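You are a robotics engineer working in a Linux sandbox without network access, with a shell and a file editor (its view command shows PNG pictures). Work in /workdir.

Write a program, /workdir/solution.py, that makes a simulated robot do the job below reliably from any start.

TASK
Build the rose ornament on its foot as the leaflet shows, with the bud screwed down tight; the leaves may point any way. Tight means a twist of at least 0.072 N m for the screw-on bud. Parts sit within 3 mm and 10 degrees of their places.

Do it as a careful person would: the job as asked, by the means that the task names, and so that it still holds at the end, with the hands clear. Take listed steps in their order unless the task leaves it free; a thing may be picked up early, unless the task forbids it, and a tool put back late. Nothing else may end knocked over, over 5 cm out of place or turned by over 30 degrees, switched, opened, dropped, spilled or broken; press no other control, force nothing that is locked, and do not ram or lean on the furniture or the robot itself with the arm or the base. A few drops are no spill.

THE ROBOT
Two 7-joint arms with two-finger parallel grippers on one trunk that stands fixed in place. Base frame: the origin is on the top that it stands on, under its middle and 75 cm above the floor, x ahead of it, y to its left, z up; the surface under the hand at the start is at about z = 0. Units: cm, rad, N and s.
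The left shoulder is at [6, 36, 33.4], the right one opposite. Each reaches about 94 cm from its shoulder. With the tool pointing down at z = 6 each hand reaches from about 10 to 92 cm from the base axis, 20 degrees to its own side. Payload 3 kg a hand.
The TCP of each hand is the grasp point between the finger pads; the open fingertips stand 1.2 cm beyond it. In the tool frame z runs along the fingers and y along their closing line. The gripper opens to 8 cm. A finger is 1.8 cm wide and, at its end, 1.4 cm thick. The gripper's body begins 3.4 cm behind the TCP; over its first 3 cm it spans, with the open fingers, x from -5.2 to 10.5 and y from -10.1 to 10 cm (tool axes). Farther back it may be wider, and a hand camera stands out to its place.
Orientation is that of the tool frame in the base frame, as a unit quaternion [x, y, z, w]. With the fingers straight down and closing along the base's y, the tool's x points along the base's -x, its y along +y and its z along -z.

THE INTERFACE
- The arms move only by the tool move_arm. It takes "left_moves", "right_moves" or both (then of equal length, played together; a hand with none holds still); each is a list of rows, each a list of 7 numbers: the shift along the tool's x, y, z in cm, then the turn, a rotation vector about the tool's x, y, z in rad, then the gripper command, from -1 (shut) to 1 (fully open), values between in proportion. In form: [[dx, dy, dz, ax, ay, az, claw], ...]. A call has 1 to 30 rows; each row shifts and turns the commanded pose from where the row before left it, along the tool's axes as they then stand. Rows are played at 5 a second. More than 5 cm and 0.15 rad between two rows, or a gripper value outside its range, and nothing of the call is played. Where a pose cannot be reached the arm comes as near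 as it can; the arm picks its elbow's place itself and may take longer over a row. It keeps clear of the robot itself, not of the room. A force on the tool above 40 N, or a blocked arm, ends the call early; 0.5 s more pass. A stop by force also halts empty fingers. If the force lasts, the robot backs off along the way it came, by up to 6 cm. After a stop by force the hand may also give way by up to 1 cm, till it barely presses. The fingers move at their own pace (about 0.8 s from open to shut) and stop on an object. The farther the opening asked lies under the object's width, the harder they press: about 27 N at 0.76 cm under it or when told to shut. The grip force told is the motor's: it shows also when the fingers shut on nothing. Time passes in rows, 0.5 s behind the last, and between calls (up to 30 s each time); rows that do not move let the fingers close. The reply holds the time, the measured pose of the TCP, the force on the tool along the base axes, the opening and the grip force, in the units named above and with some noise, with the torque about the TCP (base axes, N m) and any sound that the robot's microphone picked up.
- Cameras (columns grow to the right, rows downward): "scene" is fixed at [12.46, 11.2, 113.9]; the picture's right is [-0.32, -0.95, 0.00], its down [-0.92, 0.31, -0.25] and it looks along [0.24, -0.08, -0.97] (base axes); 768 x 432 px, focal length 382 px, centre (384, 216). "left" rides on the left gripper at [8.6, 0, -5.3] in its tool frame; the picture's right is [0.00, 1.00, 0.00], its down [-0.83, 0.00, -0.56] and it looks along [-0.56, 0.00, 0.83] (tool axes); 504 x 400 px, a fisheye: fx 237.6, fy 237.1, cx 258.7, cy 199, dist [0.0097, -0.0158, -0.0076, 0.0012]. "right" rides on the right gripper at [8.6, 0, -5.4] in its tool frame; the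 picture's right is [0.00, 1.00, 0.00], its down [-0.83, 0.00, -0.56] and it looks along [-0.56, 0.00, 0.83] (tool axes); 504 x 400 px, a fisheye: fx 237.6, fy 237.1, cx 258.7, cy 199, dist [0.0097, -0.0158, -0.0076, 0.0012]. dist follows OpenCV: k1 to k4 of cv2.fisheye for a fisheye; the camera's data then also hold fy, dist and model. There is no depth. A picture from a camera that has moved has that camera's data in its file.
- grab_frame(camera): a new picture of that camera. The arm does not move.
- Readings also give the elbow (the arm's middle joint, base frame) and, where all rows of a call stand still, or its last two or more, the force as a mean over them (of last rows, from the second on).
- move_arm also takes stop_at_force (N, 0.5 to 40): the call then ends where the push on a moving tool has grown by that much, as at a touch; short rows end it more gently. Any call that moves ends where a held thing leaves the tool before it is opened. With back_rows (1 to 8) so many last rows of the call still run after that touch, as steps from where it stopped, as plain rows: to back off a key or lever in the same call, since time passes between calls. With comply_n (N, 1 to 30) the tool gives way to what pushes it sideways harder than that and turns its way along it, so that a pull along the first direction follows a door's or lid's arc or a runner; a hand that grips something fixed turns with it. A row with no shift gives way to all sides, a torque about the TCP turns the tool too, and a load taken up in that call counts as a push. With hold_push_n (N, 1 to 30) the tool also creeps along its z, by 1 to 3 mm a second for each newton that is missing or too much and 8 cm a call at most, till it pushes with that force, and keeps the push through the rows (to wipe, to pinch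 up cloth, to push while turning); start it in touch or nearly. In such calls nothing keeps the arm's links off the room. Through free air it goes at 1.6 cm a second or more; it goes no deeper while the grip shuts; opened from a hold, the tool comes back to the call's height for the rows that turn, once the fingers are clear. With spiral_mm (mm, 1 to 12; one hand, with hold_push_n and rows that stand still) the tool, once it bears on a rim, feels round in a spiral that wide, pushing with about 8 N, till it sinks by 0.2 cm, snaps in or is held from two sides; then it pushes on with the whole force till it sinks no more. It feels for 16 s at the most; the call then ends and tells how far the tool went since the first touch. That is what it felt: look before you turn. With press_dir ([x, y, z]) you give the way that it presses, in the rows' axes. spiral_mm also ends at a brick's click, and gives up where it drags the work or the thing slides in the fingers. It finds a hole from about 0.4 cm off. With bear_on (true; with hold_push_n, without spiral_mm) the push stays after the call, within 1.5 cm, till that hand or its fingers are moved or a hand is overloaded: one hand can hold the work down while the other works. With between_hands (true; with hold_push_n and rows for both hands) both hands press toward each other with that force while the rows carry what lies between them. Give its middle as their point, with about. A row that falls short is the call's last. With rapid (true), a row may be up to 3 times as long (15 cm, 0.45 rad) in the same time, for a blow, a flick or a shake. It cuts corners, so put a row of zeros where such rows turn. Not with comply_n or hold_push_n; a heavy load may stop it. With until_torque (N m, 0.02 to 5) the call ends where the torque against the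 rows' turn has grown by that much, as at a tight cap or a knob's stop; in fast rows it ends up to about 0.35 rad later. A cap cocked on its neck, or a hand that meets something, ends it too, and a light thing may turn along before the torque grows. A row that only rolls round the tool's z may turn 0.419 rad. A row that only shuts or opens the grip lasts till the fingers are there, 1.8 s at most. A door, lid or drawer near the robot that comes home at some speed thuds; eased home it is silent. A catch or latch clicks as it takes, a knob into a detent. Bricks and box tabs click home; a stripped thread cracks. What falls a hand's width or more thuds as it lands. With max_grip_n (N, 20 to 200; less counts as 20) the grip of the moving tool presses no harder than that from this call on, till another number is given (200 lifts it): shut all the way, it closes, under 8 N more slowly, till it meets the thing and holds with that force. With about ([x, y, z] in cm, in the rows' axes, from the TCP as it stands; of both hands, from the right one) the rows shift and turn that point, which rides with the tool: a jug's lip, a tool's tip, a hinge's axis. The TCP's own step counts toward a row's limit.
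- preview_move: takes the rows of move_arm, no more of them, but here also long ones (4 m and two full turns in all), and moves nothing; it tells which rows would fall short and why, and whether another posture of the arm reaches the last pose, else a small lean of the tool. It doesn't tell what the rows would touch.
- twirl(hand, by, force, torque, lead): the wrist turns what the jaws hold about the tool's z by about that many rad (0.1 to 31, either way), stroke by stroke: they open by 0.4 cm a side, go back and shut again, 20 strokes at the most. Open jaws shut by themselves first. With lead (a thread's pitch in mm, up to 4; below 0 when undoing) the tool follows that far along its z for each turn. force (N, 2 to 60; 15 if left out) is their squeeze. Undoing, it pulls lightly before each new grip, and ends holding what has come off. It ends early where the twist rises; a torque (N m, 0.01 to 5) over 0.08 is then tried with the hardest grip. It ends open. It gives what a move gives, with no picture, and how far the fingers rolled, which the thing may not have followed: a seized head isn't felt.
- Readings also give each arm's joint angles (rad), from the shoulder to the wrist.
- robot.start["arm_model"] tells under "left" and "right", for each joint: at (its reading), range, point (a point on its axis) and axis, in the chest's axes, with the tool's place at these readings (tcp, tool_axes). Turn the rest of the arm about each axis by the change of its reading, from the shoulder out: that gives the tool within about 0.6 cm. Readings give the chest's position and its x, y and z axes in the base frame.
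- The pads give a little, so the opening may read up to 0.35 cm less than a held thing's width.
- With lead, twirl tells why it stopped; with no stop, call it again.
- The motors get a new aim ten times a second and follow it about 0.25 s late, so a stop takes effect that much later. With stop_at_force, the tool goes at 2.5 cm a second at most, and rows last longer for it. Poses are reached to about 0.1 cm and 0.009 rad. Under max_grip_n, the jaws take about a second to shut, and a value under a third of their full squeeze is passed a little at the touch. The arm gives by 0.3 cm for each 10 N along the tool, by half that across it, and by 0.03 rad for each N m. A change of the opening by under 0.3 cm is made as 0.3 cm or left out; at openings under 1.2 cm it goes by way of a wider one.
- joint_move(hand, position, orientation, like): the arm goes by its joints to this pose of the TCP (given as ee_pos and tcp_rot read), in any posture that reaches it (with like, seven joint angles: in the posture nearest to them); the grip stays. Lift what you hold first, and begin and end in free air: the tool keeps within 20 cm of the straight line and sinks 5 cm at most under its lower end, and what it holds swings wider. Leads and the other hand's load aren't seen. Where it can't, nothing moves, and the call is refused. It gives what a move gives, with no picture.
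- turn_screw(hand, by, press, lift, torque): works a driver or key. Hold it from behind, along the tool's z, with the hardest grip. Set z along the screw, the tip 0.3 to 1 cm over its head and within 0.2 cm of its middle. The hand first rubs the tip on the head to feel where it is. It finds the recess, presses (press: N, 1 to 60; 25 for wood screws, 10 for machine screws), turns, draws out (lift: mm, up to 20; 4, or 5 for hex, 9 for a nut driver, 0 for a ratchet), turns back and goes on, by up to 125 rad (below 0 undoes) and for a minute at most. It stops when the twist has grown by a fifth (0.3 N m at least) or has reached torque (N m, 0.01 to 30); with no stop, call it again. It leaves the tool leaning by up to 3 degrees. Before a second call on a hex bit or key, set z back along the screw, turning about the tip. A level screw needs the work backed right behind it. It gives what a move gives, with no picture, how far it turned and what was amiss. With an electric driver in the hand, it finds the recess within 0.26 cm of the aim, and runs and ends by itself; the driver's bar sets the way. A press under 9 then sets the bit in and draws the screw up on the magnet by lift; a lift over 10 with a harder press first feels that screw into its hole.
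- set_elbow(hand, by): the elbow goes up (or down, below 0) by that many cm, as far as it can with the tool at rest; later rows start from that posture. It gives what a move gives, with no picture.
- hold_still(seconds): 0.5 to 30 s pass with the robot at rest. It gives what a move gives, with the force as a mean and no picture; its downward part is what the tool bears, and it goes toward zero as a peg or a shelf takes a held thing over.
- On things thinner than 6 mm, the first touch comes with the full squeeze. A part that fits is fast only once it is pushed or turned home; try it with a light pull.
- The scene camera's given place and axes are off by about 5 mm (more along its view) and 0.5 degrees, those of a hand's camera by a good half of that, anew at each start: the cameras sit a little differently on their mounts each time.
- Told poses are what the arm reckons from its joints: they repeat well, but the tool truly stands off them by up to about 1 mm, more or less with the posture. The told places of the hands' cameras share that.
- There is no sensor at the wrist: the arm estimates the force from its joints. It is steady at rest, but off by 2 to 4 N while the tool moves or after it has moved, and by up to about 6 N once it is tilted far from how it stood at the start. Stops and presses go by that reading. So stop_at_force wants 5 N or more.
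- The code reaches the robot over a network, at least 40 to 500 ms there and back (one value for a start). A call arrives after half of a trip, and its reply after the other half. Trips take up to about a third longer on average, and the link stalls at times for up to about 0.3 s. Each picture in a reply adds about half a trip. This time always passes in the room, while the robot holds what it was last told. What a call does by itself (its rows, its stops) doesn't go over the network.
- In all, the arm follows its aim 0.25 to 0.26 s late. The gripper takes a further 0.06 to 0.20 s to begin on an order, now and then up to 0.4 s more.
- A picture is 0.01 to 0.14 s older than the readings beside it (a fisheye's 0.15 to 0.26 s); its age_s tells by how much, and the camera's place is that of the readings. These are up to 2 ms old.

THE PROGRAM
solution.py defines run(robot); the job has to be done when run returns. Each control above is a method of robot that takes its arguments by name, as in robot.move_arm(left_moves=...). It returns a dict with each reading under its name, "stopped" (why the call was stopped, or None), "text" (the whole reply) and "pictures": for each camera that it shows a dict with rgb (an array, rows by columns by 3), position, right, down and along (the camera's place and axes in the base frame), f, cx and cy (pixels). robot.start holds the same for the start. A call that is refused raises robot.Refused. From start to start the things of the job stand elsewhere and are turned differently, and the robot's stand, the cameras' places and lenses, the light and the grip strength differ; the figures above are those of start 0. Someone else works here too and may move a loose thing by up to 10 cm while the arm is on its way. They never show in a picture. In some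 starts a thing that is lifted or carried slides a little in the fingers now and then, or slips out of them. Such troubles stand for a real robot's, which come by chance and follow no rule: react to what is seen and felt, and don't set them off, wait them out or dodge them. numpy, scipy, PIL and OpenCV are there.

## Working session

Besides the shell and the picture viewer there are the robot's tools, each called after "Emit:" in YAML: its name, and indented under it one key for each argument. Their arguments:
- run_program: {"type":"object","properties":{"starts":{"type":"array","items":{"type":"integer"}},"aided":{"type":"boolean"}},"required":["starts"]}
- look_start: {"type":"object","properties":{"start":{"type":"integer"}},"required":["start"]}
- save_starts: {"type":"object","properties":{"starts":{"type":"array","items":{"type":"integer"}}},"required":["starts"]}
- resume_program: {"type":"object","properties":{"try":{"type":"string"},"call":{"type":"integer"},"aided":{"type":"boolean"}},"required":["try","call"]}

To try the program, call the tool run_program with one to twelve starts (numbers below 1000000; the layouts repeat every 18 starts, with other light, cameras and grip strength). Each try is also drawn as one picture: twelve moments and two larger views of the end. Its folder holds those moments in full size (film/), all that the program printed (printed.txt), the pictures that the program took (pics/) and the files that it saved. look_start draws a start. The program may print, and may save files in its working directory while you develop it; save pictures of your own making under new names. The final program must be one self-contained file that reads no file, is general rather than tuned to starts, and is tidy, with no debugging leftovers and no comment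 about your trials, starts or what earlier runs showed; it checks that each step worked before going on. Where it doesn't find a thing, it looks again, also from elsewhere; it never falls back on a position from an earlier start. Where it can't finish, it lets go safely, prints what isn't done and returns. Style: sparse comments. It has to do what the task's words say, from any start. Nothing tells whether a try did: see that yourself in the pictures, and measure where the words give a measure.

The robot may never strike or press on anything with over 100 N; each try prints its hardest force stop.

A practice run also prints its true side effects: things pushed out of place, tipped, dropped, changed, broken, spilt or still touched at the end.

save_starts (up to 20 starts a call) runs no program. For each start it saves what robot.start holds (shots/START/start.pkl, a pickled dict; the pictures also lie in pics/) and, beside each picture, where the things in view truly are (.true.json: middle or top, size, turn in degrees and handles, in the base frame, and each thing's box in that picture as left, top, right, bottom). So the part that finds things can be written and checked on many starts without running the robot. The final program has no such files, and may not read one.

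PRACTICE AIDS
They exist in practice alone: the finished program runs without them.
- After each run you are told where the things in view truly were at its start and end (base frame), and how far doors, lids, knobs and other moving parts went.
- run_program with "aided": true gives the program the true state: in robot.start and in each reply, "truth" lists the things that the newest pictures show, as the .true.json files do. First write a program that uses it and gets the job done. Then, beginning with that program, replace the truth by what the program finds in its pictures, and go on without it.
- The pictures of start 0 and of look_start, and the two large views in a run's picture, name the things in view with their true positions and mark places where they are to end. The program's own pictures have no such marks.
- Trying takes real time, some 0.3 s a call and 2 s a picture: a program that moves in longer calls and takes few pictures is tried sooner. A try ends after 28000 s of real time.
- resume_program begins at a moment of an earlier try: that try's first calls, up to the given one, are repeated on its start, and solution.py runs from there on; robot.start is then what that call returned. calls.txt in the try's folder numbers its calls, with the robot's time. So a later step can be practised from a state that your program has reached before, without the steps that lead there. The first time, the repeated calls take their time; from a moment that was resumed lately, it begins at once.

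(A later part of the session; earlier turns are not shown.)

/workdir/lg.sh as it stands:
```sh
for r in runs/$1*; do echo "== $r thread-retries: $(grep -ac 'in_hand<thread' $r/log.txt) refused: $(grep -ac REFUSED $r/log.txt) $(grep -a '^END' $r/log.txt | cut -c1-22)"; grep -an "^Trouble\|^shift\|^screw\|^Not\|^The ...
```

Emit:
run_program:
  starts: [126,132,134,135,154,137,138,139,140,141,142,143]
  aided: true

```text
start 126: the program ran to its end; ended at 1185 s after 544 calls; force stops 0; side effects: none; picture: runs/041_start126/film.png
truly, at the start (base frame, cm): ornament foot middle [21.7, -1.9, 8.7], turned 71.0 degrees; long stem sleeve middle [20.0, 24.7, 2.9], turned -90.0 degrees; leaf collar middle [35.8, -14.5, 1.9], turned 8.0 degrees; short stem sleeve middle [31.1, -22.7, 2.2], turned -177.0 degrees; sepal star middle [22.1, 13.6, 1.7], turned -12.0 degrees; large petal cup middle [35.8, 38.7, 3.2], turned -127.0 degrees; medium petal cup middle [35.7, -36.6, 3.1], turned -112.0 degrees; small petal cup middle [33.4, 17.1, 2.9], turned -123.0 degrees; screw-on bud middle [21.5, -15.1, 2.5], turned 1.0 degrees; glue nozzle middle [48.0, -34.5, 16.9], turned to 120.0 degrees (shut 0.0, open 120.0); glue bottle collar middle [48.0, -34.5, 15.0], turned -128.0 degrees; narrow two-petal cone middle [57.2, -6.8, 0.7], its own corners [[54.7, -7.4, 1.5], [54.6, -7.5, 0.9], [57.1, -9.5, 1.1], [58.5, -5.5, 0.4]], 100% lying open; bird house ornament middle [50.9, -60.7, 13.8], turned -144.0 degrees; orange middle [67.4, -59.1, 16.4], turned -90.0 degrees; orange middle [64.7, -52.6, 10.6], turned -41.0 degrees; leaflet middle [66.8, 18.0, 13.3], turned -90.0 degrees
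truly, at the end (base frame, cm): ornament foot middle [21.8, -1.3, 8.7], turned 48.0 degrees; long stem sleeve middle [21.8, -1.3, 4.8], turned -154.0 degrees; leaf collar middle [21.8, -1.2, 7.8], turned -47.0 degrees; short stem sleeve middle [21.8, -1.3, 9.8], turned 158.0 degrees; sepal star middle [21.6, -1.6, 11.9], turned -26.0 degrees; large petal cup middle [21.6, -1.4, 15.0], turned 120.0 degrees; medium petal cup middle [21.9, -1.2, 16.1], turned 119.0 degrees; small petal cup middle [21.8, -1.3, 17.1], turned -169.0 degrees; screw-on bud middle [21.8, -1.3, 19.4], turned -164.0 degrees
truly, parts that move: glue nozzle turns from 0 (shut) to 120 (open) degrees: 120 at the start, 120 to 120 on the way, 120 at the end; thirty second key slides from 0 (shut) to 2 (open) mm: -0 at the start, -0 to -0 on the way, -0 at the end; sixty second key slides from 0 (shut) to 2 (open) mm: -0 at the start, -0 to -0 on the way, -0 at the end

start 132: the program ran to its end; ended at 829 s after 341 calls; force stops 0; side effects: none; picture: runs/041_start132/film.png
truly, at the start (base frame, cm): ornament foot middle [22.9, -4.5, 8.7], turned 70.0 degrees; long stem sleeve middle [23.5, 25.3, 2.9], turned 69.0 degrees; leaf collar middle [20.9, -27.9, 1.9], turned 111.0 degrees; short stem sleeve middle [36.0, -16.9, 2.2], turned -137.0 degrees; sepal star middle [18.8, 15.1, 1.7], turned -42.0 degrees; large petal cup middle [22.5, 42.0, 3.2], turned -46.0 degrees; medium petal cup middle [38.7, -36.5, 2.6], turned -21.0 degrees; small petal cup middle [30.0, 13.4, 2.9], turned 70.0 degrees; screw-on bud middle [30.8, -25.7, 2.5], turned 106.0 degrees; glue nozzle middle [48.0, -34.5, 16.9], turned to 120.0 degrees (shut 0.0, open 120.0); bird house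 ornament middle [50.9, -60.7, 13.8], turned -144.0 degrees; glue bottle collar middle [48.0, -34.5, 15.0], turned -128.0 degrees; oval sign middle [50.0, -59.5, 9.1], turned -144.0 degrees; orange middle [67.4, -59.1, 16.4], turned -90.0 degrees; orange middle [64.6, -52.6, 10.6], turned -41.0 degrees; narrow three-petal cone middle [42.9, 1.4, 2.7], its own corners [[40.3, 4.3, 0.2], [41.7, -2.4, 0.2], [45.4, -1.4, 0.2], [46.0, 4.1, 0.1]], 67% lying open
truly, at the end (base frame, cm): ornament foot middle [22.9, -4.5, 8.7], turned 66.0 degrees; long stem sleeve middle [22.9, -4.6, 4.8], turned 36.0 degrees; leaf collar middle [22.8, -4.6, 7.8], turned -61.0 degrees; large petal cup middle [23.0, -4.7, 15.0], turned -152.0 degrees; medium petal cup middle [23.1, -4.6, 16.1], turned 64.0 degrees; small petal cup middle [22.8, -4.6, 17.1], turned 65.0 degrees; screw-on bud middle [22.9, -4.5, 19.4], turned -32.0 degrees
truly, parts that move: glue nozzle turns from 0 (shut) to 120 (open) degrees: 120 at the start, 120 to 120 on the way, 120 at the end; thirty second key slides from 0 (shut) to 2 (open) mm: -0 at the start, -0 to -0 on the way, -0 at the end; sixty second key slides from 0 (shut) to 2 (open) mm: -0 at the start, -0 to -0 on the way, -0 at the end

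start 134: the program ran to its end; ended at 929 s after 567 calls; force stops 0; side effects: none; picture: runs/041_start134/film.png
truly, at the start (base frame, cm): ornament foot middle [30.4, -2.3, 8.7], turned 43.0 degrees; long stem sleeve middle [22.9, 38.0, 2.9], turned 131.0 degrees; leaf collar middle [26.2, -15.4, 1.9], turned 18.0 degrees; short stem sleeve middle [20.0, -25.7, 2.2], turned 38.0 degrees; sepal star middle [20.7, 20.7, 1.7], turned -99.0 degrees; large petal cup middle [34.4, 39.3, 3.2], turned -159.0 degrees; medium petal cup middle [34.8, -36.9, 3.1], turned -138.0 degrees; small petal cup middle [32.6, 14.9, 2.5], turned -2.0 degrees; screw-on bud middle [33.4, -25.1, 2.5], turned -64.0 degrees; glue nozzle middle [48.0, -34.5, 16.9], turned to 120.0 degrees (shut 0.0, open 120.0); glue bottle collar middle [48.0, -34.5, 15.0], turned -128.0 degrees; bird house ornament middle [50.9, -60.7, 13.8], turned -144.0 degrees; orange middle [67.4, -59.1, 16.4], turned -90.0 degrees; leaflet middle [66.8, 18.0, 13.3], turned -90.0 degrees; oval sign middle [50.0, -59.5, 9.1], turned -144.0 degrees; orange middle [64.7, -52.6, 10.6], turned -41.0 degrees
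truly, at the end (base frame, cm): ornament foot middle [30.4, -2.3, 8.7], turned 43.0 degrees; long stem sleeve middle [30.4, -2.3, 4.8], turned -133.0 degrees; leaf collar middle [30.4, -2.2, 7.8], turned 136.0 degrees; short stem sleeve middle [30.4, -2.2, 9.8], turned 61.0 degrees; sepal star middle [30.2, -2.6, 11.9], turned -30.0 degrees; large petal cup middle [30.4, -2.2, 15.1], turned -29.0 degrees; medium petal cup middle [29.0, -4.9, 18.3], turned 1.0 degrees; small petal cup middle [28.2, -5.8, 18.7], turned 148.0 degrees; screw-on bud middle [32.3, -26.1, 2.5], turned -135.0 degrees; glue nozzle middle [48.0, -34.5, 16.9], turned to 120.0 degrees (shut 0.0, open 120.0); glue bottle collar middle [48.0, -34.5, 15.0], turned -128.0 degrees; glue bottle middle [48.0, -34.5, 7.8], turned -128.0 degrees; paper bud middle [52.0, -16.9, 0.4], its own corners [[50.4, -15.8, 0.5], [50.2, -17.2, 0.5], [53.5, -17.5, 0.2], [53.6, -17.1, 0.2]], 100% lying open; parts board middle [26.0, -26.9, 0.5], turned -91.0 degrees; wide two-petal cone middle [49.6, -3.6, 1.1], its own corners [[46.6, -2.8, 2.3], [48.6, -6.3, 0.1], [49.7, -7.0, 1.5], [51.4, -2.1, 0.4]], 47% lying open; one-petal cone middle [54.1, -10.0, 0.6], its own corners [[52.4, -8.9, 1.3], [52.3, -11.1, 1.1], [55.7, -10.3, 0.2], [55.7, -9.9, 0.2]], 84% lying open
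truly, parts that move: glue nozzle turns from 0 (shut) to 120 (open) degrees: 120 at the start, 120 to 120 on the way, 120 at the end; thirty second key slides from 0 (shut) to 2 (open) mm: -0 at the start, -0 to -0 on the way, -0 at the end; sixty second key slides from 0 (shut) to 2 (open) mm: -0 at the start, -0 to -0 on the way, -0 at the end

start 135: the program ran to its end; ended at 1062 s after 497 calls; force stops 0; side effects: none; picture: runs/041_start135/film.png
truly, at the start (base frame, cm): ornament foot middle [28.2, 2.9, 8.7], turned -162.0 degrees; long stem sleeve middle [19.8, 23.0, 2.9], turned -85.0 degrees; leaf collar middle [22.1, -13.5, 1.9], turned 90.0 degrees; short stem sleeve middle [35.7, -25.5, 2.2], turned -32.0 degrees; sepal star middle [22.0, 16.3, 1.7], turned -75.0 degrees; large petal cup middle [30.2, 37.6, 3.2], turned -68.0 degrees; medium petal cup middle [33.8, -38.7, 3.1], turned -81.0 degrees; small petal cup middle [30.5, 24.6, 2.9], turned 2.0 degrees; screw-on bud middle [23.5, -27.6, 2.5], turned 15.0 degrees; glue nozzle middle [48.0, -34.5, 16.9], turned to 120.0 degrees (shut 0.0, open 120.0); glue bottle collar middle [48.0, -34.5, 15.0], turned -128.0 degrees; glue bottle middle [48.0, -34.5, 7.8], turned -128.0 degrees; bird house ornament middle [50.9, -60.7, 13.8], turned -144.0 degrees; orange middle [64.7, -52.6, 10.6], turned -41.0 degrees; leaflet middle [66.4, 17.1, 13.3], turned -90.0 degrees; oval sign middle [50.0, -59.5, 9.1], turned -144.0 degrees
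truly, at the end (base frame, cm): ornament foot middle [28.1, 2.9, 8.7], turned -160.0 degrees; long stem sleeve middle [28.1, 2.9, 4.8], turned -99.0 degrees; leaf collar middle [28.1, 3.0, 7.8], turned -158.0 degrees; large petal cup middle [28.3, 3.0, 15.0], turned -89.0 degrees; medium petal cup middle [28.1, 2.8, 16.1], turned -17.0 degrees; small petal cup middle [28.1, 2.8, 17.1], turned 127.0 degrees; screw-on bud middle [28.1, 2.9, 19.4], turned -103.0 degrees
truly, parts that move: glue nozzle turns from 0 (shut) to 120 (open) degrees: 120 at the start, 120 to 120 on the way, 120 at the end; thirty second key slides from 0 (shut) to 2 (open) mm: -0 at the start, -0 to -0 on the way, -0 at the end; sixty second key slides from 0 (shut) to 2 (open) mm: -0 at the start, -0 to -0 on the way, -0 at the end

start 154: the program ran to its end; ended at 1293 s after 492 calls; force stops 0; side effects: none; picture: runs/041_start154/film.png
truly, at the start (base frame, cm): ornament foot middle [25.5, -4.0, 8.7], turned 10.0 degrees; long stem sleeve middle [37.0, 37.3, 2.9], turned -107.0 degrees; leaf collar middle [19.9, -14.6, 1.9], turned 7.0 degrees; short stem sleeve middle [32.9, -14.1, 2.2], turned 95.0 degrees; sepal star middle [19.0, 22.8, 1.7], turned 160.0 degrees; large petal cup middle [25.2, 37.3, 3.2], turned -84.0 degrees; medium petal cup middle [34.0, -31.9, 3.1], turned -142.0 degrees; small petal cup middle [31.3, 12.3, 2.4], turned 72.0 degrees; screw-on bud middle [23.9, -42.4, 2.5], turned 13.0 degrees; glue nozzle middle [48.0, -34.5, 16.9], turned to 120.0 degrees (shut 0.0, open 120.0); glue bottle collar middle [48.0, -34.5, 15.0], turned -128.0 degrees; bird house ornament middle [50.9, -60.7, 13.8], turned -144.0 degrees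; oval sign middle [50.0, -59.5, 9.1], turned -144.0 degrees; wide two-petal cone middle [49.6, -3.6, 1.1], its own corners [[46.6, -2.8, 2.3], [48.6, -6.3, 0.1], [49.7, -7.0, 1.5], [51.4, -2.1, 0.4]], 47% lying open; narrow three-petal cone middle [42.9, 1.4, 2.7], its own corners [[40.3, 4.3, 0.2], [41.7, -2.4, 0.2], [45.4, -1.4, 0.2], [46.0, 4.1, 0.1]], 67% lying open; orange middle [67.4, -59.1, 16.4], turned -90.0 degrees
truly, at the end (base frame, cm): ornament foot middle [25.5, -4.0, 8.7], turned 10.0 degrees; long stem sleeve middle [25.5, -4.0, 4.8], turned 128.0 degrees; leaf collar middle [25.5, -4.0, 7.8], turned 89.0 degrees; short stem sleeve middle [25.5, -3.9, 9.8], turned 86.0 degrees; sepal star middle [25.2, -3.7, 11.9], turned -134.0 degrees; large petal cup middle [25.4, -3.8, 15.0], turned 9.0 degrees; medium petal cup middle [25.6, -4.1, 16.1], turned 10.0 degrees; small petal cup middle [25.4, -4.0, 17.1], turned 82.0 degrees; screw-on bud middle [25.5, -4.0, 19.4], turned 65.0 degrees
truly, parts that move: glue nozzle turns from 0 (shut) to 120 (open) degrees: 120 at the start, 120 to 120 on the way, 120 at the end; thirty second key slides from 0 (shut) to 2 (open) mm: -0 at the start, -0 to -0 on the way, -0 at the end; sixty second key slides from 0 (shut) to 2 (open) mm: -0 at the start, -0 to -0 on the way, -0 at the end

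start 137: the program ran to its end; ended at 1463 s after 684 calls; force stops 0; side effects: none; picture: runs/041_start137/film.png
truly, at the start (base frame, cm): ornament foot middle [26.9, -3.4, 8.7], turned -119.0 degrees; long stem sleeve middle [28.6, 14.6, 2.9], turned 149.0 degrees; leaf collar middle [23.2, -18.5, 1.9], turned 166.0 degrees; short stem sleeve middle [18.9, -28.5, 2.2], turned -137.0 degrees; large petal cup middle [34.7, 31.3, 3.2], turned 119.0 degrees; medium petal cup middle [38.3, -28.0, 2.7], turned 176.0 degrees; small petal cup middle [34.9, 11.5, 2.4], turned 75.0 degrees; screw-on bud middle [39.5, -17.6, 1.5], turned -14.0 degrees; glue nozzle middle [48.0, -34.5, 16.9], turned to 120.0 degrees (shut 0.0, open 120.0); leaflet middle [66.8, 18.0, 13.3], turned -90.0 degrees; glue bottle collar middle [48.0, -34.5, 15.0], turned -128.0 degrees; bird house ornament middle [50.9, -60.7, 13.8], turned -144.0 degrees; glue bottle middle [48.0, -34.5, 7.8], turned -128.0 degrees; oval sign middle [50.0, -59.5, 9.1], turned -144.0 degrees; orange middle [67.4, -59.1, 16.4], turned -90.0 degrees; orange middle [64.6, -52.6, 10.6], turned -41.0 degrees
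truly, at the end (base frame, cm): ornament foot middle [26.9, -3.4, 8.7], turned -119.0 degrees; long stem sleeve middle [26.9, -3.4, 4.8], turned -93.0 degrees; leaf collar middle [26.8, -3.4, 7.8], turned 113.0 degrees; short stem sleeve middle [18.9, -28.5, 2.2], turned -137.0 degrees; sepal star middle [21.0, 13.0, 1.6], turned -175.0 degrees; large petal cup middle [34.7, 31.3, 3.2], turned 119.0 degrees; medium petal cup middle [38.3, -28.0, 2.7], turned 176.0 degrees; small petal cup middle [34.9, 11.5, 2.4], turned 75.0 degrees; screw-on bud middle [39.5, -17.6, 1.5], turned -14.0 degrees; narrow three-petal cone middle [42.9, 1.4, 2.7], its own corners [[40.3, 4.3, 0.2], [41.7, -2.4, 0.2], [45.4, -1.4, 0.2], [46.0, 4.1, 0.1]], 67% lying open; wide three-petal cone middle [43.2, 9.6, 1.8], its own corners [[39.7, 13.0, 1.6], [40.5, 5.7, 0.9], [42.3, 5.7, 3.0], [45.8, 10.2, 0.3]], 49% lying open; wide two-petal cone middle [49.6, -3.6, 1.1], its own corners [[46.6, -2.8, 2.3], [48.6, -6.3, 0.1], [49.7, -7.0, 1.5], [51.4, -2.1, 0.4]], 47% lying open; parts board middle [26.2, -28.5, 0.5], turned -90.0 degrees; one-petal cone middle [54.0, -10.1, 0.6], its own corners [[52.4, -8.9, 1.3], [52.3, -11.1, 1.1], [55.7, -10.3, 0.2], [55.7, -9.9, 0.2]], 84% lying open; paper bud middle [52.0, -16.9, 0.4], its own corners [[50.4, -15.8, 0.5], [50.2, -17.2, 0.5], [53.5, -17.5, 0.2], [53.6, -17.1, 0.2]], 100% lying open; narrow two-petal cone middle [57.2, -6.9, 0.7], its own corners [[54.7, -7.4, 1.5], [54.6, -7.5, 0.9], [57.1, -9.5, 1.1], [58.5, -5.5, 0.4]], 100% lying open
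truly, parts that move: glue nozzle turns from 0 (shut) to 120 (open) degrees: 120 at the start, 120 to 120 on the way, 120 at the end; thirty second key slides from 0 (shut) to 2 (open) mm: -0 at the start, -0 to -0 on the way, -0 at the end; sixty second key slides from 0 (shut) to 2 (open) mm: -0 at the start, -0 to -0 on the way, -0 at the end

start 138: the program ran to its end; ended at 1163 s after 566 calls; force stops 0; side effects: none; picture: runs/041_start138/film.png
truly, at the start (base frame, cm): ornament foot middle [25.2, -0.5, 8.7], turned 142.0 degrees; long stem sleeve middle [33.3, 27.1, 2.9], turned -162.0 degrees; leaf collar middle [18.2, -16.3, 1.9], turned -36.0 degrees; short stem sleeve middle [28.1, -14.6, 2.2], turned 24.0 degrees; sepal star middle [18.0, 17.8, 1.7], turned -146.0 degrees; large petal cup middle [37.3, 38.6, 2.7], turned 37.0 degrees; medium petal cup middle [31.9, -35.6, 3.1], turned -177.0 degrees; small petal cup middle [28.4, 19.2, 2.9], turned -172.0 degrees; screw-on bud middle [22.0, -37.5, 2.5], turned 50.0 degrees; glue nozzle middle [48.0, -34.5, 16.9], turned to 120.0 degrees (shut 0.0, open 120.0); glue bottle collar middle [48.0, -34.5, 15.0], turned -128.0 degrees; thirty second key middle [20.7, -55.9, 9.9], slid to -0.0 (shut 0.0, open 0.2); sixty second key middle [20.7, -58.9, 9.9], slid to -0.0 (shut 0.0, open 0.2); nail lamp middle [24.9, -56.4, 5.0], turned -90.0 degrees; bird house ornament middle [50.9, -60.7, 13.8], turned -144.0 degrees; glue bottle middle [48.0, -34.5, 7.8], turned -128.0 degrees
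truly, at the end (base frame, cm): ornament foot middle [25.3, -0.5, 8.7], turned 141.0 degrees; long stem sleeve middle [25.3, -0.5, 4.8], turned -171.0 degrees; leaf collar middle [25.3, -0.5, 7.8], turned -47.0 degrees; short stem sleeve middle [25.3, -0.5, 9.8], turned 25.0 degrees; large petal cup middle [25.1, -0.4, 15.0], turned 67.0 degrees; medium petal cup middle [25.4, -0.5, 16.1], turned 68.0 degrees; small petal cup middle [25.3, -0.5, 17.1], turned -149.0 degrees; screw-on bud middle [25.3, -0.5, 19.4], turned -42.0 degrees
truly, parts that move: glue nozzle turns from 0 (shut) to 120 (open) degrees: 120 at the start, 120 to 120 on the way, 120 at the end; thirty second key slides from 0 (shut) to 2 (open) mm: -0 at the start, -0 to -0 on the way, -0 at the end; sixty second key slides from 0 (shut) to 2 (open) mm: -0 at the start, -0 to -0 on the way, -0 at the end

start 139: the program ran to its end; ended at 1076 s after 449 calls; force stops 0; side effects: none; picture: runs/041_start139/film.png
truly, at the start (base frame, cm): ornament foot middle [29.5, 2.2, 8.7], turned -112.0 degrees; long stem sleeve middle [34.1, 29.1, 2.9], turned -64.0 degrees; leaf collar middle [20.9, -26.7, 1.9], turned 0.0 degrees; short stem sleeve middle [22.6, -42.9, 2.2], turned -35.0 degrees; sepal star middle [22.7, 19.4, 1.7], turned -84.0 degrees; large petal cup middle [32.7, 39.1, 3.2], turned 72.0 degrees; medium petal cup middle [25.2, -14.4, 3.1], turned -79.0 degrees; small petal cup middle [35.7, 18.9, 2.9], turned -68.0 degrees; screw-on bud middle [44.3, -15.1, 1.6], turned -169.0 degrees; glue nozzle middle [48.0, -34.5, 16.9], turned to 120.0 degrees (shut 0.0, open 120.0); glue bottle collar middle [48.0, -34.5, 15.0], turned -128.0 degrees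; leaflet middle [66.8, 18.0, 13.3], turned -90.0 degrees; glue bottle middle [48.0, -34.5, 7.8], turned -128.0 degrees; flattened three-petal cone middle [50.9, 18.6, 1.2], its own corners [[50.1, 20.8, 0.1], [47.4, 15.8, 0.0], [56.0, 14.2, 0.5], [50.5, 20.8, 0.3]], 62% lying open; wide three-petal cone middle [43.2, 9.7, 1.8], its own corners [[39.7, 13.0, 1.6], [40.5, 5.7, 0.9], [42.3, 5.7, 3.0], [45.8, 10.3, 0.3]], 49% lying open; narrow three-petal cone middle [42.9, 1.4, 2.7], its own corners [[40.3, 4.3, 0.2], [41.7, -2.4, 0.2], [45.4, -1.4, 0.2], [46.0, 4.1, 0.1]], 67% lying open
truly, at the end (base frame, cm): ornament foot middle [29.5, 2.3, 8.7], turned -115.0 degrees; long stem sleeve middle [29.6, 2.2, 4.8], turned -55.0 degrees; leaf collar middle [29.5, 2.3, 7.8], turned -45.0 degrees; large petal cup middle [29.3, 2.2, 15.0], turned 101.0 degrees; medium petal cup middle [29.4, 2.3, 16.1], turned -116.0 degrees; small petal cup middle [29.5, 2.3, 17.1], turned -43.0 degrees; screw-on bud middle [29.5, 2.3, 19.4], turned -155.0 degrees
truly, parts that move: glue nozzle turns from 0 (shut) to 120 (open) degrees: 120 at the start, 120 to 120 on the way, 120 at the end; thirty second key slides from 0 (shut) to 2 (open) mm: -0 at the start, -0 to -0 on the way, -0 at the end; sixty second key slides from 0 (shut) to 2 (open) mm: -0 at the start, -0 to -0 on the way, -0 at the end

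start 140: the program ran to its end; ended at 982 s after 432 calls; force stops 0; side effects: none; picture: runs/041_start140/film.png
truly, at the start (base frame, cm): ornament foot middle [26.7, -1.2, 8.7], turned 122.0 degrees; long stem sleeve middle [21.0, 26.1, 2.9], turned -91.0 degrees; leaf collar middle [21.7, -16.3, 1.9], turned -142.0 degrees; short stem sleeve middle [30.8, -13.8, 2.2], turned 153.0 degrees; sepal star middle [22.5, 19.2, 1.7], turned -81.0 degrees; large petal cup middle [22.4, 36.3, 3.2], turned -92.0 degrees; medium petal cup middle [25.7, -32.9, 3.1], turned -160.0 degrees; small petal cup middle [37.2, 19.5, 2.9], turned -128.0 degrees; screw-on bud middle [35.7, -30.9, 2.5], turned 122.0 degrees; glue nozzle middle [48.0, -34.5, 16.9], turned to 120.0 degrees (shut 0.0, open 120.0); glue bottle collar middle [48.0, -34.5, 15.0], turned -128.0 degrees; glue bottle middle [48.0, -34.5, 7.8], turned -128.0 degrees; leaflet middle [66.8, 18.0, 13.3], turned -90.0 degrees; bird house ornament middle [50.9, -60.7, 13.8], turned -144.0 degrees; wide two-petal cone middle [49.6, -3.6, 1.1], its own corners [[46.6, -2.8, 2.3], [48.6, -6.3, 0.1], [49.7, -7.0, 1.5], [51.4, -2.1, 0.4]], 47% lying open; thirty second key middle [20.7, -55.9, 9.9], slid to -0.0 (shut 0.0, open 0.2)
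truly, at the end (base frame, cm): ornament foot middle [26.7, -1.0, 8.7], turned 120.0 degrees; long stem sleeve middle [26.7, -1.0, 4.8], turned -119.0 degrees; leaf collar middle [26.6, -0.9, 7.8], turned -147.0 degrees; short stem sleeve middle [26.6, -1.0, 9.8], turned 129.0 degrees; sepal star middle [26.5, -1.4, 11.9], turned -24.0 degrees; large petal cup middle [26.8, -1.0, 15.0], turned -96.0 degrees; medium petal cup middle [26.7, -0.9, 16.1], turned 120.0 degrees; small petal cup middle [26.7, -1.0, 17.1], turned -96.0 degrees; screw-on bud middle [26.7, -1.0, 19.4], turned -13.0 degrees
truly, parts that move: glue nozzle turns from 0 (shut) to 120 (open) degrees: 120 at the start, 120 to 120 on the way, 120 at the end; thirty second key slides from 0 (shut) to 2 (open) mm: -0 at the start, -0 to -0 on the way, -0 at the end; sixty second key slides from 0 (shut) to 2 (open) mm: -0 at the start, -0 to -0 on the way, -0 at the end

start 141: the program ran to its end; ended at 1214 s after 487 calls; force stops 0; side effects: none; picture: runs/041_start141/film.png
truly, at the start (base frame, cm): ornament foot middle [28.4, -4.8, 8.7], turned -104.0 degrees; long stem sleeve middle [37.1, 24.0, 2.9], turned 139.0 degrees; leaf collar middle [19.6, -22.8, 1.9], turned -86.0 degrees; short stem sleeve middle [23.8, -40.6, 2.2], turned 17.0 degrees; sepal star middle [21.4, 23.3, 1.7], turned 173.0 degrees; large petal cup middle [25.1, 38.0, 3.2], turned -133.0 degrees; medium petal cup middle [30.5, -29.9, 3.1], turned -16.0 degrees; small petal cup middle [34.9, 16.0, 2.9], turned 62.0 degrees; screw-on bud middle [37.7, -37.9, 1.8], turned 67.0 degrees; bird house ornament middle [50.9, -60.7, 13.8], turned -144.0 degrees; glue nozzle middle [48.0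, -34.5, 16.9], turned to 120.0 degrees (shut 0.0, open 120.0); glue bottle collar middle [48.0, -34.5, 15.0], turned -128.0 degrees; oval sign middle [50.0, -59.5, 9.1], turned -144.0 degrees; orange middle [64.7, -52.6, 10.6], turned -41.0 degrees; orange middle [67.4, -59.1, 16.4], turned -90.0 degrees; orange middle [63.7, -61.6, 10.0], turned 25.0 degrees
truly, at the end (base frame, cm): ornament foot middle [28.4, -4.9, 8.7], turned -106.0 degrees; long stem sleeve middle [28.4, -4.8, 4.8], turned 123.0 degrees; leaf collar middle [28.4, -4.9, 7.8], turned 131.0 degrees; short stem sleeve middle [28.4, -4.8, 9.8], turned -101.0 degrees; sepal star middle [28.4, -4.5, 11.9], turned -178.0 degrees; large petal cup middle [28.5, -4.7, 15.0], turned -35.0 degrees; medium petal cup middle [28.2, -4.8, 16.1], turned -106.0 degrees; small petal cup middle [28.3, -4.9, 17.1], turned 38.0 degrees; screw-on bud middle [28.4, -4.9, 19.4], turned 27.0 degrees
truly, parts that move: glue nozzle turns from 0 (shut) to 120 (open) degrees: 120 at the start, 120 to 120 on the way, 120 at the end; thirty second key slides from 0 (shut) to 2 (open) mm: -0 at the start, -0 to -0 on the way, -0 at the end; sixty second key slides from 0 (shut) to 2 (open) mm: -0 at the start, -0 to -0 on the way, -0 at the end

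start 142: the program ran to its end; ended at 1133 s after 454 calls; force stops 0; side effects: none; picture: runs/041_start142/film.png
truly, at the start (base frame, cm): ornament foot middle [21.4, -1.8, 8.7], turned -160.0 degrees; long stem sleeve middle [19.7, 22.1, 2.9], turned -93.0 degrees; leaf collar middle [29.7, -19.4, 1.9], turned 5.0 degrees; short stem sleeve middle [28.8, -28.9, 2.2], turned -55.0 degrees; sepal star middle [19.3, 14.3, 1.7], turned 32.0 degrees; large petal cup middle [38.5, 31.7, 2.8], turned 142.0 degrees; medium petal cup middle [34.8, -37.8, 3.1], turned 122.0 degrees; small petal cup middle [31.4, 18.1, 2.9], turned -108.0 degrees; screw-on bud middle [31.0, -2.0, 1.6], turned 73.0 degrees; glue nozzle middle [48.0, -34.5, 16.9], turned to 120.0 degrees (shut 0.0, open 120.0); glue bottle collar middle [48.0, -34.5, 15.0], turned -128.0 degrees; glue bottle middle [48.0, -34.5, 7.8], turned -128.0 degrees; bird house ornament middle [50.9, -60.7, 13.8], turned -144.0 degrees; oval sign middle [50.0, -59.5, 9.1], turned -144.0 degrees; thirty second key middle [20.7, -55.9, 9.9], slid to -0.0 (shut 0.0, open 0.2); nail lamp middle [24.9, -56.4, 5.0], turned -90.0 degrees
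truly, at the end (base frame, cm): ornament foot middle [21.4, -1.9, 8.7], turned -149.0 degrees; long stem sleeve middle [21.3, -2.0, 4.8], turned -91.0 degrees; leaf collar middle [21.4, -2.0, 7.8], turned -49.0 degrees; short stem sleeve middle [21.3, -2.0, 9.8], turned -49.0 degrees; sepal star middle [21.3, -2.3, 11.9], turned -5.0 degrees; large petal cup middle [21.4, -1.8, 15.0], turned -5.0 degrees; medium petal cup middle [21.4, -2.1, 16.1], turned -5.0 degrees; small petal cup middle [21.4, -1.9, 17.1], turned -77.0 degrees; screw-on bud middle [21.4, -1.9, 19.4], turned -20.0 degrees
truly, parts that move: glue nozzle turns from 0 (shut) to 120 (open) degrees: 120 at the start, 120 to 120 on the way, 120 at the end; thirty second key slides from 0 (shut) to 2 (open) mm: -0 at the start, -0 to -0 on the way, -0 at the end; sixty second key slides from 0 (shut) to 2 (open) mm: -0 at the start, -0 to -0 on the way, -0 at the end

start 143: the program ran to its end; ended at 908 s after 367 calls; force stops 0; side effects: none; picture: runs/041_start143/film.png
truly, at the start (base frame, cm): ornament foot middle [30.0, -2.6, 8.7], turned -144.0 degrees; long stem sleeve middle [18.7, 39.2, 2.9], turned 140.0 degrees; leaf collar middle [22.2, -22.3, 1.9], turned -95.0 degrees; short stem sleeve middle [32.4, -11.5, 1.1], turned 4.0 degrees; sepal star middle [18.1, 15.1, 1.7], turned -26.0 degrees; large petal cup middle [38.8, 37.5, 2.7], turned -88.0 degrees; medium petal cup middle [34.1, -36.5, 3.1], turned -65.0 degrees; small petal cup middle [30.2, 16.8, 2.9], turned 174.0 degrees; screw-on bud middle [23.9, -37.3, 2.5], turned 179.0 degrees; narrow two-petal cone middle [57.2, -6.8, 0.7], its own corners [[54.7, -7.4, 1.5], [54.6, -7.5,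 0.9], [57.1, -9.5, 1.1], [58.5, -5.5, 0.4]], 100% lying open; glue nozzle middle [48.0, -34.5, 16.9], turned to 120.0 degrees (shut 0.0, open 120.0); glue bottle collar middle [48.0, -34.5, 15.0], turned -128.0 degrees; one-petal cone middle [54.1, -10.0, 0.6], its own corners [[52.4, -8.9, 1.3], [52.3, -11.1, 1.1], [55.7, -10.3, 0.2], [55.7, -9.9, 0.2]], 84% lying open; leaflet middle [66.6, 17.7, 13.3], turned -91.0 degrees; thirty second key middle [20.7, -55.9, 9.9], slid to -0.0 (shut 0.0, open 0.2); wide two-petal cone middle [49.6, -3.6, 1.1], its own corners [[46.6, -2.8, 2.3], [48.6, -6.3, 0.1], [49.7, -7.0, 1.5], [51.4, -2.1, 0.4]], 47% lying open
truly, at the end (base frame, cm): ornament foot middle [30.1, -2.6, 8.7], turned -148.0 degrees; long stem sleeve middle [30.1, -2.5, 4.8], turned 88.0 degrees; leaf collar middle [30.0, -2.6, 7.8], turned 12.0 degrees; large petal cup middle [30.0, -2.8, 15.0], turned 139.0 degrees; medium petal cup middle [30.0, -2.5, 16.1], turned -151.0 degrees; small petal cup middle [30.1, -2.6, 17.1], turned -150.0 degrees; screw-on bud middle [30.1, -2.6, 19.4], turned -117.0 degrees
truly, parts that move: glue nozzle turns from 0 (shut) to 120 (open) degrees: 120 at the start, 120 to 120 on the way, 120 at the end; thirty second key slides from 0 (shut) to 2 (open) mm: -0 at the start, -0 to -0 on the way, -0 at the end; sixty second key slides from 0 (shut) to 2 (open) mm: -0 at the start, -0 to -0 on the way, -0 at the end
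```

```bash
cd /workdir && ./lg.sh 041
```

```text
== runs/041_start126 thread-retries: 0 refused: 0 END t=1185 cpu 141 {'f
7:shift ['bud']  t=0 call 53 cpu 22
119:shift ['bud']  t=0 call 371 cpu 84
137:screw []  t=0 call 427 cpu 124
155:Trouble: the bud is not screwed down
166:Trouble: the foot is not to be seen
183:screw []  t=0 call 519 cpu 140
193:The rose is built and its bud is tight.
== runs/041_start132 thread-retries: 0 refused: 0 END t=828 cpu 59 {'foo
105:screw []  t=0 call 318 cpu 57
116:The rose is built and its bud is tight.
== runs/041_start134 thread-retries: 0 refused: 0 END t=0 cpu 123 {'foot
29:Trouble: the leaf collar has been moved
111:Trouble: the left hand did not get there: stopped in row 6 (left hand): the held thing left the tool; the commanded pose is now the meas
154:Trouble: the small cup is not in its place
165:Trouble: the foot is not to be seen
176:Trouble: the foot is not to be seen
187:Trouble: the foot is not to be seen
198:Trouble: the foot is not to be seen
209:Trouble: the foot is not to be seen
221:    if len(DEV['states']) > MAXT + 1: raise RuntimeError('too many troubles')
223:RuntimeError: too many troubles
== runs/041_start135 thread-retries: 0 refused: 0 END t=1062 cpu 130 {'f
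91:Trouble: the small cup has been moved
144:shift ['bud']  t=0 call 406 cpu 89
164:screw []  t=0 call 470 cpu 128
176:The rose is built and its bud is tight.
== runs/041_start137 thread-retries: 0 refused: 0 END t=0 cpu 243 {'foot
15:  call 70 move_arm play<jaws<let_go<put_on [26.88 -3.34 14.33] w3.77  ['heard: thud']
25:Trouble: the foot has been moved
41:Trouble: the foot has been moved
56:Trouble: the foot has been moved
70:Trouble: the foot has been moved
84:Trouble: the left hand did not get there: stopped in row 4 (left hand): the held thing left the tool; the commanded pose is now the measu
105:Trouble: the leaf collar is not to be seen
128:Trouble: the leaf collar is not to be seen
151:Trouble: the leaf collar is not to be seen
163:    if len(DEV['states']) > MAXT + 1: raise RuntimeError('too many troubles')
165:RuntimeError: too many troubles
== runs/041_start138 thread-retries: 0 refused: 0 END t=1163 cpu 148 {'f
92:  call 270 joint_move swing<reach<travel<put_on [29.78 16.2  20.44] w0.0 stopped (right hand): the held thing left the tool; the commande
93:Trouble: the right arm was stopped: stopped (right hand): the held thing left the tool; the commanded pose is now the measured one
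153:shift ['bud']  t=0 call 423 cpu 85
163:shift ['bud']  t=0 call 458 cpu 116
188:screw []  t=0 call 538 cpu 146
201:The rose is built and its bud is tight.
== runs/041_start139 thread-retries: 0 refused: 0 END t=1076 cpu 113 {'f
121:shift ['bud']  t=0 call 356 cpu 68
142:screw []  t=0 call 427 cpu 111
152:The rose is built and its bud is tight.
== runs/041_start140 thread-retries: 0 refused: 0 END t=982 cpu 114 {'fo
120:shift ['bud']  t=0 call 339 cpu 73
139:screw []  t=0 call 400 cpu 113
153:The rose is built and its bud is tight.
== runs/041_start141 thread-retries: 0 refused: 0 END t=1214 cpu 121 {'f
117:shift ['bud']  t=0 call 396 cpu 78
136:screw []  t=0 call 459 cpu 119
149:The rose is built and its bud is tight.
== runs/041_start142 thread-retries: 0 refused: 0 END t=1133 cpu 130 {'f
7:shift ['bud']  t=0 call 54 cpu 20
124:shift ['bud']  t=0 call 372 cpu 92
142:screw []  t=0 call 431 cpu 129
153:The rose is built and its bud is tight.
== runs/041_start143 thread-retries: 0 refused: 0 END t=908 cpu 56 {'foo
112:screw []  t=0 call 344 cpu 54
123:The rose is built and its bud is tight.
== runs/041_start154 thread-retries: 0 refused: 0 END t=1293 cpu 146 {'f
47:Trouble: the sepal star is not where it was seen
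128:shift ['bud']  t=0 call 409 cpu 80
149:screw []  t=0 call 469 cpu 144
160:The rose is built and its bud is tight.
```

```bash
cd /workdir && sed -n '100,178p' runs/041_start134/log.txt | cut -c1-200
```

```text
   fit#66 best_rest<inspect small cup v[71, 72] 0.85 moved 1.05/32.4 err [ 0.05 -0.12 -0.01] tilt 24/24 dyaw -1
   fit#67 best_rest<inspect small cup v[71, 72] 0.42 moved 1.90/33.6 err [ 0.1  -0.09  1.03] tilt 164/24 dyaw 13
   fit#68 best_rest<inspect small cup v[71, 72] 0.39 moved 1.51/26.4 err [ 0.08 -0.17  1.08] tilt 169/24 dyaw 29
   fit#69 best_rest<inspect small cup v[71, 72] 0.33 moved 1.39/22.0 err [ 0.   -0.14  1.22] tilt 171/24 dyaw -26
   fit#70 best_rest<inspect small cup v[71, 72] 0.25 moved 1.22/15.3 err [ 0.3  -0.27  0.5 ] tilt 96/24 dyaw -16
   fit#71 best_rest<inspect small cup v[71, 72] 0.30 moved 1.69/9.5 err [ 0.49 -0.47  0.42] tilt 90/24 dyaw 27
   fit#72 best_rest<inspect small cup v[71, 72] 0.33 moved 2.15/19.6 err [ 0.67 -0.39  0.22] tilt 77/24 dyaw 36
take small cup: left kind (1, -18) sweep 0.0/0.00 lift [ 0.    0.   10.34] q [ 0.63 -0.22 -0.    2.72  0.    0.77 -0.61]
   fit#73 confirm<grip small cup v[73] 0.88 moved 0.03/0.1 err [ 0.09 -0.1   0.02] tilt 25/24 dyaw -1
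  call 363 move_arm play<jaws<grip<take [35.46 14.66  4.78] F[-0.4, 0.4, 1.6] M[-0.19, 0.22, 0.08] w0.4  []
  call 365 move_arm play<line<go<take [35.51 14.66 15.12] F[0.7, -0.1, 0.3] M[-0.26, -0.05, -0.07] w0.0 stopped in row 6 (left hand): the held thing left the tool; the commanded pose is now the measur
Trouble: the left hand did not get there: stopped in row 6 (left hand): the held thing left the tool; the commanded pose is now the measured one
recover []  t=634 call 365 cpu 87
survey []  t=634 call 366 cpu 87
   fit#74 fit_ornament<find_foot foot v[76, 77, 74, 78] 0.66 moved 0.21/0.0 err [-0.27  0.01  0.  ] tilt 0/0 dyaw -1
   fit#75 fit_ornament<find_foot foot v[76, 77, 74, 78] 0.65 moved 0.30/0.0 err [-0.29  0.03  0.  ] tilt 0/0 dyaw -1
   fit#76 fit_ornament<find_foot foot v[77, 76, 78, 75] 0.06 moved 0.39/0.0 err [-28.42 -28.42  -0.  ] tilt 0/0 dyaw -1
   fit#77 fit_ornament<find_foot foot v[74, 75] 0.12 moved 0.67/0.0 err [-28.14  43.02  -0.  ] tilt 0/0 dyaw -1
   fit#78 fit_ornament<find_foot foot v[78, 77, 76] 0.07 moved 0.39/0.0 err [ -1.32 -51.16   0.  ] tilt 0/0 dyaw -1
   fit#79 fit_ornament<find_foot foot v[78, 77, 76] 0.06 moved 0.32/0.0 err [ -2.46 -47.38  -0.  ] tilt 0/0 dyaw -1
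   fit#80 fit_ornament<find_foot foot v[74, 75, 78] 0.15 moved 0.55/0.0 err [-22.65  37.94  -0.  ] tilt 0/0 dyaw -1
   fit#81 fit_ornament<find_foot foot v[74, 75, 78] 0.16 moved 0.82/0.0 err [32.36 37.82  0.  ] tilt 0/0 dyaw -1
   fit#82 fit_ornament<measure_foot foot v[79, 80, 81] 0.78 moved 0.25/0.0 err [-0.02  0.06  0.  ] tilt 0/0 dyaw -1
   fit#83 fit_ornament<measure_foot foot v[79, 80, 81] 0.48 moved 0.04/0.6 err [0.01 0.07 0.  ] tilt 0/0 dyaw 34
   fit#84 fit_ornament<measure_foot foot v[79, 80, 81] 0.50 moved 0.02/0.8 err [0.   0.06 0.  ] tilt 0/0 dyaw -24
   fit#85 fit_ornament<measure_foot foot v[79, 80, 81] 0.59 moved 0.03/8.6 err [0.01 0.06 0.  ] tilt 0/0 dyaw -4
   fit#86 fit_ornament<measure_foot foot v[79, 80, 81] 0.78 moved 0.04/0.2 err [0.02 0.06 0.  ] tilt 0/0 dyaw -1
   fit#87 fit_ornament<measure_foot foot v[79, 80, 81] 0.66 moved 0.03/10.2 err [0.01 0.06 0.  ] tilt 0/0 dyaw 1
   fit#88 fit_ornament<measure_foot foot v[79, 80, 81] 0.47 moved 0.02/0.3 err [ 0.    0.06 -0.  ] tilt 0/0 dyaw 23
add ['small cup']  t=0 call 401 cpu 100
   fit#89 best_rest<inspect small cup v[82, 83] 0.83 moved 0.34/22.8 err [-0.02  0.03  0.05] tilt 0/0 dyaw -0
   fit#90 best_rest<inspect small cup v[82, 83] 0.83 moved 0.38/4.0 err [-0.02  0.03  0.05] tilt 0/0 dyaw 0
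   fit#91 best_rest<inspect small cup v[82, 83] 0.83 moved 0.40/25.7 err [-0.02  0.03  0.05] tilt 0/0 dyaw 0
   fit#92 best_rest<inspect small cup v[82, 83] 0.38 moved 1.46/25.5 err [-0.24 -0.02  0.84] tilt 148/0 dyaw -7
   fit#93 best_rest<inspect small cup v[82, 83] 0.49 moved 1.52/28.3 err [-0.14  0.04  1.08] tilt 148/0 dyaw 22
   fit#94 best_rest<inspect small cup v[82, 83] 0.41 moved 1.02/15.0 err [0.03 0.01 1.09] tilt 159/0 dyaw 31
   fit#95 best_rest<inspect small cup v[82, 83] 0.35 moved 0.11/6.1 err [0.01 0.39 0.99] tilt 90/0 dyaw 3
   fit#96 best_rest<inspect small cup v[82, 83] 0.42 moved 0.25/7.7 err [ 0.   -0.09  0.96] tilt 88/0 dyaw 23
   fit#97 best_rest<inspect small cup v[82, 83] 0.32 moved 0.35/1.3 err [-0.1  -0.01  0.99] tilt 90/0 dyaw -25
take small cup: right kind (1, 0) sweep 0.0/0.00 lift [ 0.  0. 11.] q [ 1.12  0.38 -0.06  1.9   0.05  1.06  1.63]
   fit#98 confirm<grip small cup v[84] 0.85 moved 0.04/0.1 err [-0.04 -0.01  0.05] tilt 0/0 dyaw 0
  call 417 move_arm play<jaws<grip<take [33.45 14.37  4.14] F[1.3, 1.0, 0.7] M[-0.03, 0.24, 0.15] w0.44  []
   fit#99 fit_ornament<foot_shift foot v[86] 0.75 moved 0.12/0.0 err [-0.1   0.03  0.  ] tilt 0/0 dyaw -1
thread ['right', 'small cup']  t=737 call 425 cpu 104
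   fit#100 fit_ornament<foot_shift foot v[87] 0.40 moved 0.24/0.0 err [-0.21 -0.1   0.  ] tilt 0/0 dyaw -1
   fit#101 on_stem<add small cup v[87] 0.45 moved 0.16/3.1 err [ 2.18  3.55 -1.45] tilt 0/33 dyaw -31
   fit#102 fit_ornament<foot_shift foot v[88] 0.35 moved 0.14/0.0 err [-0.16  0.02 -0.  ] tilt 0/0 dyaw -1
   fit#103 on_stem<add small cup v[87, 88] 0.40 moved 0.09/3.4 err [ 2.19  3.55 -1.51] tilt 0/33 dyaw 35
   fit#104 fit_ornament<foot_shift foot v[89] 0.49 moved 0.38/0.0 err [-0.28 -0.22  0.  ] tilt 0/0 dyaw -1
   fit#105 on_stem<add small cup v[87, 88, 89] 0.37 moved 0.11/3.3 err [ 2.19  3.55 -1.49] tilt 0/33 dyaw 35
   fit#106 on_stem<add small cup v[87, 88, 89] 0.30 moved 0.43/3.4 err [ 2.18  3.56 -1.33] tilt 0/33 dyaw -30
   fit#107 on_stem<add small cup v[87, 88, 89] 0.21 moved 0.60/12.2 err [2.18 3.55 0.4 ] tilt 0/33 dyaw -22
   fit#108 on_stem<add small cup v[87, 88, 89] 0.25 moved 0.45/3.6 err [2.18 3.56 0.95] tilt 0/33 dyaw -30
   fit#109 on_stem<add small cup v[87, 88, 89] 0.26 moved 0.17/3.4 err [2.18 3.56 1.03] tilt 0/33 dyaw -30
Trouble: the small cup is not in its place
recover []  t=0 call 439 cpu 107
survey []  t=0 call 439 cpu 107
   fit#110 fit_ornament<find_foot foot v[94, 90, 95, 91] 0.39 moved 0.29/0.0 err [-0.21 -0.16  0.  ] tilt 0/0 dyaw -1
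   fit#111 fit_ornament<find_foot foot v[94, 90, 95, 91] 0.40 moved 0.28/0.0 err [-0.21 -0.31  0.  ] tilt 0/0 dyaw -1
   fit#112 fit_ornament<find_foot foot v[95, 96, 94, 90] 0.09 moved 0.20/0.0 err [-28.64 -27.99  -0.  ] tilt 0/0 dyaw -1
   fit#113 fit_ornament<find_foot foot v[95, 96, 94, 92] 0.09 moved 0.13/0.0 err [-30.07 -31.01  -0.  ] tilt 0/0 dyaw -1
   fit#114 fit_ornament<find_foot foot v[93, 92, 91, 90] 0.11 moved 0.13/0.0 err [-28.84  43.38   0.  ] tilt 0/0 dyaw -1
   fit#115 fit_ornament<find_foot foot v[95, 96, 94, 90] 0.09 moved 0.26/0.0 err [-26.12 -29.93  -0.  ] tilt 0/0 dyaw -1
   fit#116 fit_ornament<find_foot foot v[96, 95, 94, 92] 0.07 moved 0.40/0.0 err [ -9.47 -48.88  -0.  ] tilt 0/0 dyaw -1
   fit#117 fit_ornament<find_foot foot v[91, 95, 90, 94] 0.11 moved 0.20/0.0 err [-31.39   2.66   0.  ] tilt 0/0 dyaw -1
Trouble: the foot is not to be seen
recover []  t=0 call 469 cpu 111
survey []  t=0 call 469 cpu 111
   fit#118 fit_ornament<find_foot foot v[99, 100, 97, 101] 0.39 moved 0.37/0.0 err [-0.32 -0.17  0.  ] tilt 0/0 dyaw -1
   fit#119 fit_ornament<find_foot foot v[99, 100, 97, 101] 0.40 moved 0.09/0.0 err [-0.41 -0.19  0.  ] tilt 0/0 dyaw -1
   fit#120 fit_ornament<find_foot foot v[100, 101, 99, 98] 0.07 moved 0.26/0.0 err [-28.87 -28.36  -0.  ] tilt 0/0 dyaw -1
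   fit#121 fit_ornament<find_foot foot v[101, 100, 99, 98] 0.07 moved 0.45/0.0 err [ -2.01 -48.67   0.  ] tilt 0/0 dyaw -1
   fit#122 fit_ornament<find_foot foot v[100, 101, 99, 98] 0.06 moved 0.56/0.0 err [-30.31 -24.83  -0.  ] tilt 0/0 dyaw -1
   fit#123 fit_ornament<find_foot foot v[100, 101, 99, 98] 0.06 moved 0.91/0.0 err [-30.69 -31.5    0.  ] tilt 0/0 dyaw -1
   fit#124 fit_ornament<find_foot foot v[101, 100, 99, 98] 0.10 moved 0.05/0.0 err [-10.02 -48.86   0.  ] tilt 0/0 dyaw -1
   fit#125 fit_ornament<find_foot foot v[98, 97, 101] 0.09 moved 0.55/0.0 err [32.14 35.8  -0.  ] tilt 0/0 dyaw -1
Trouble: the foot is not to be seen
recover []  t=0 call 492 cpu 115
survey []  t=0 call 492 cpu 115
```

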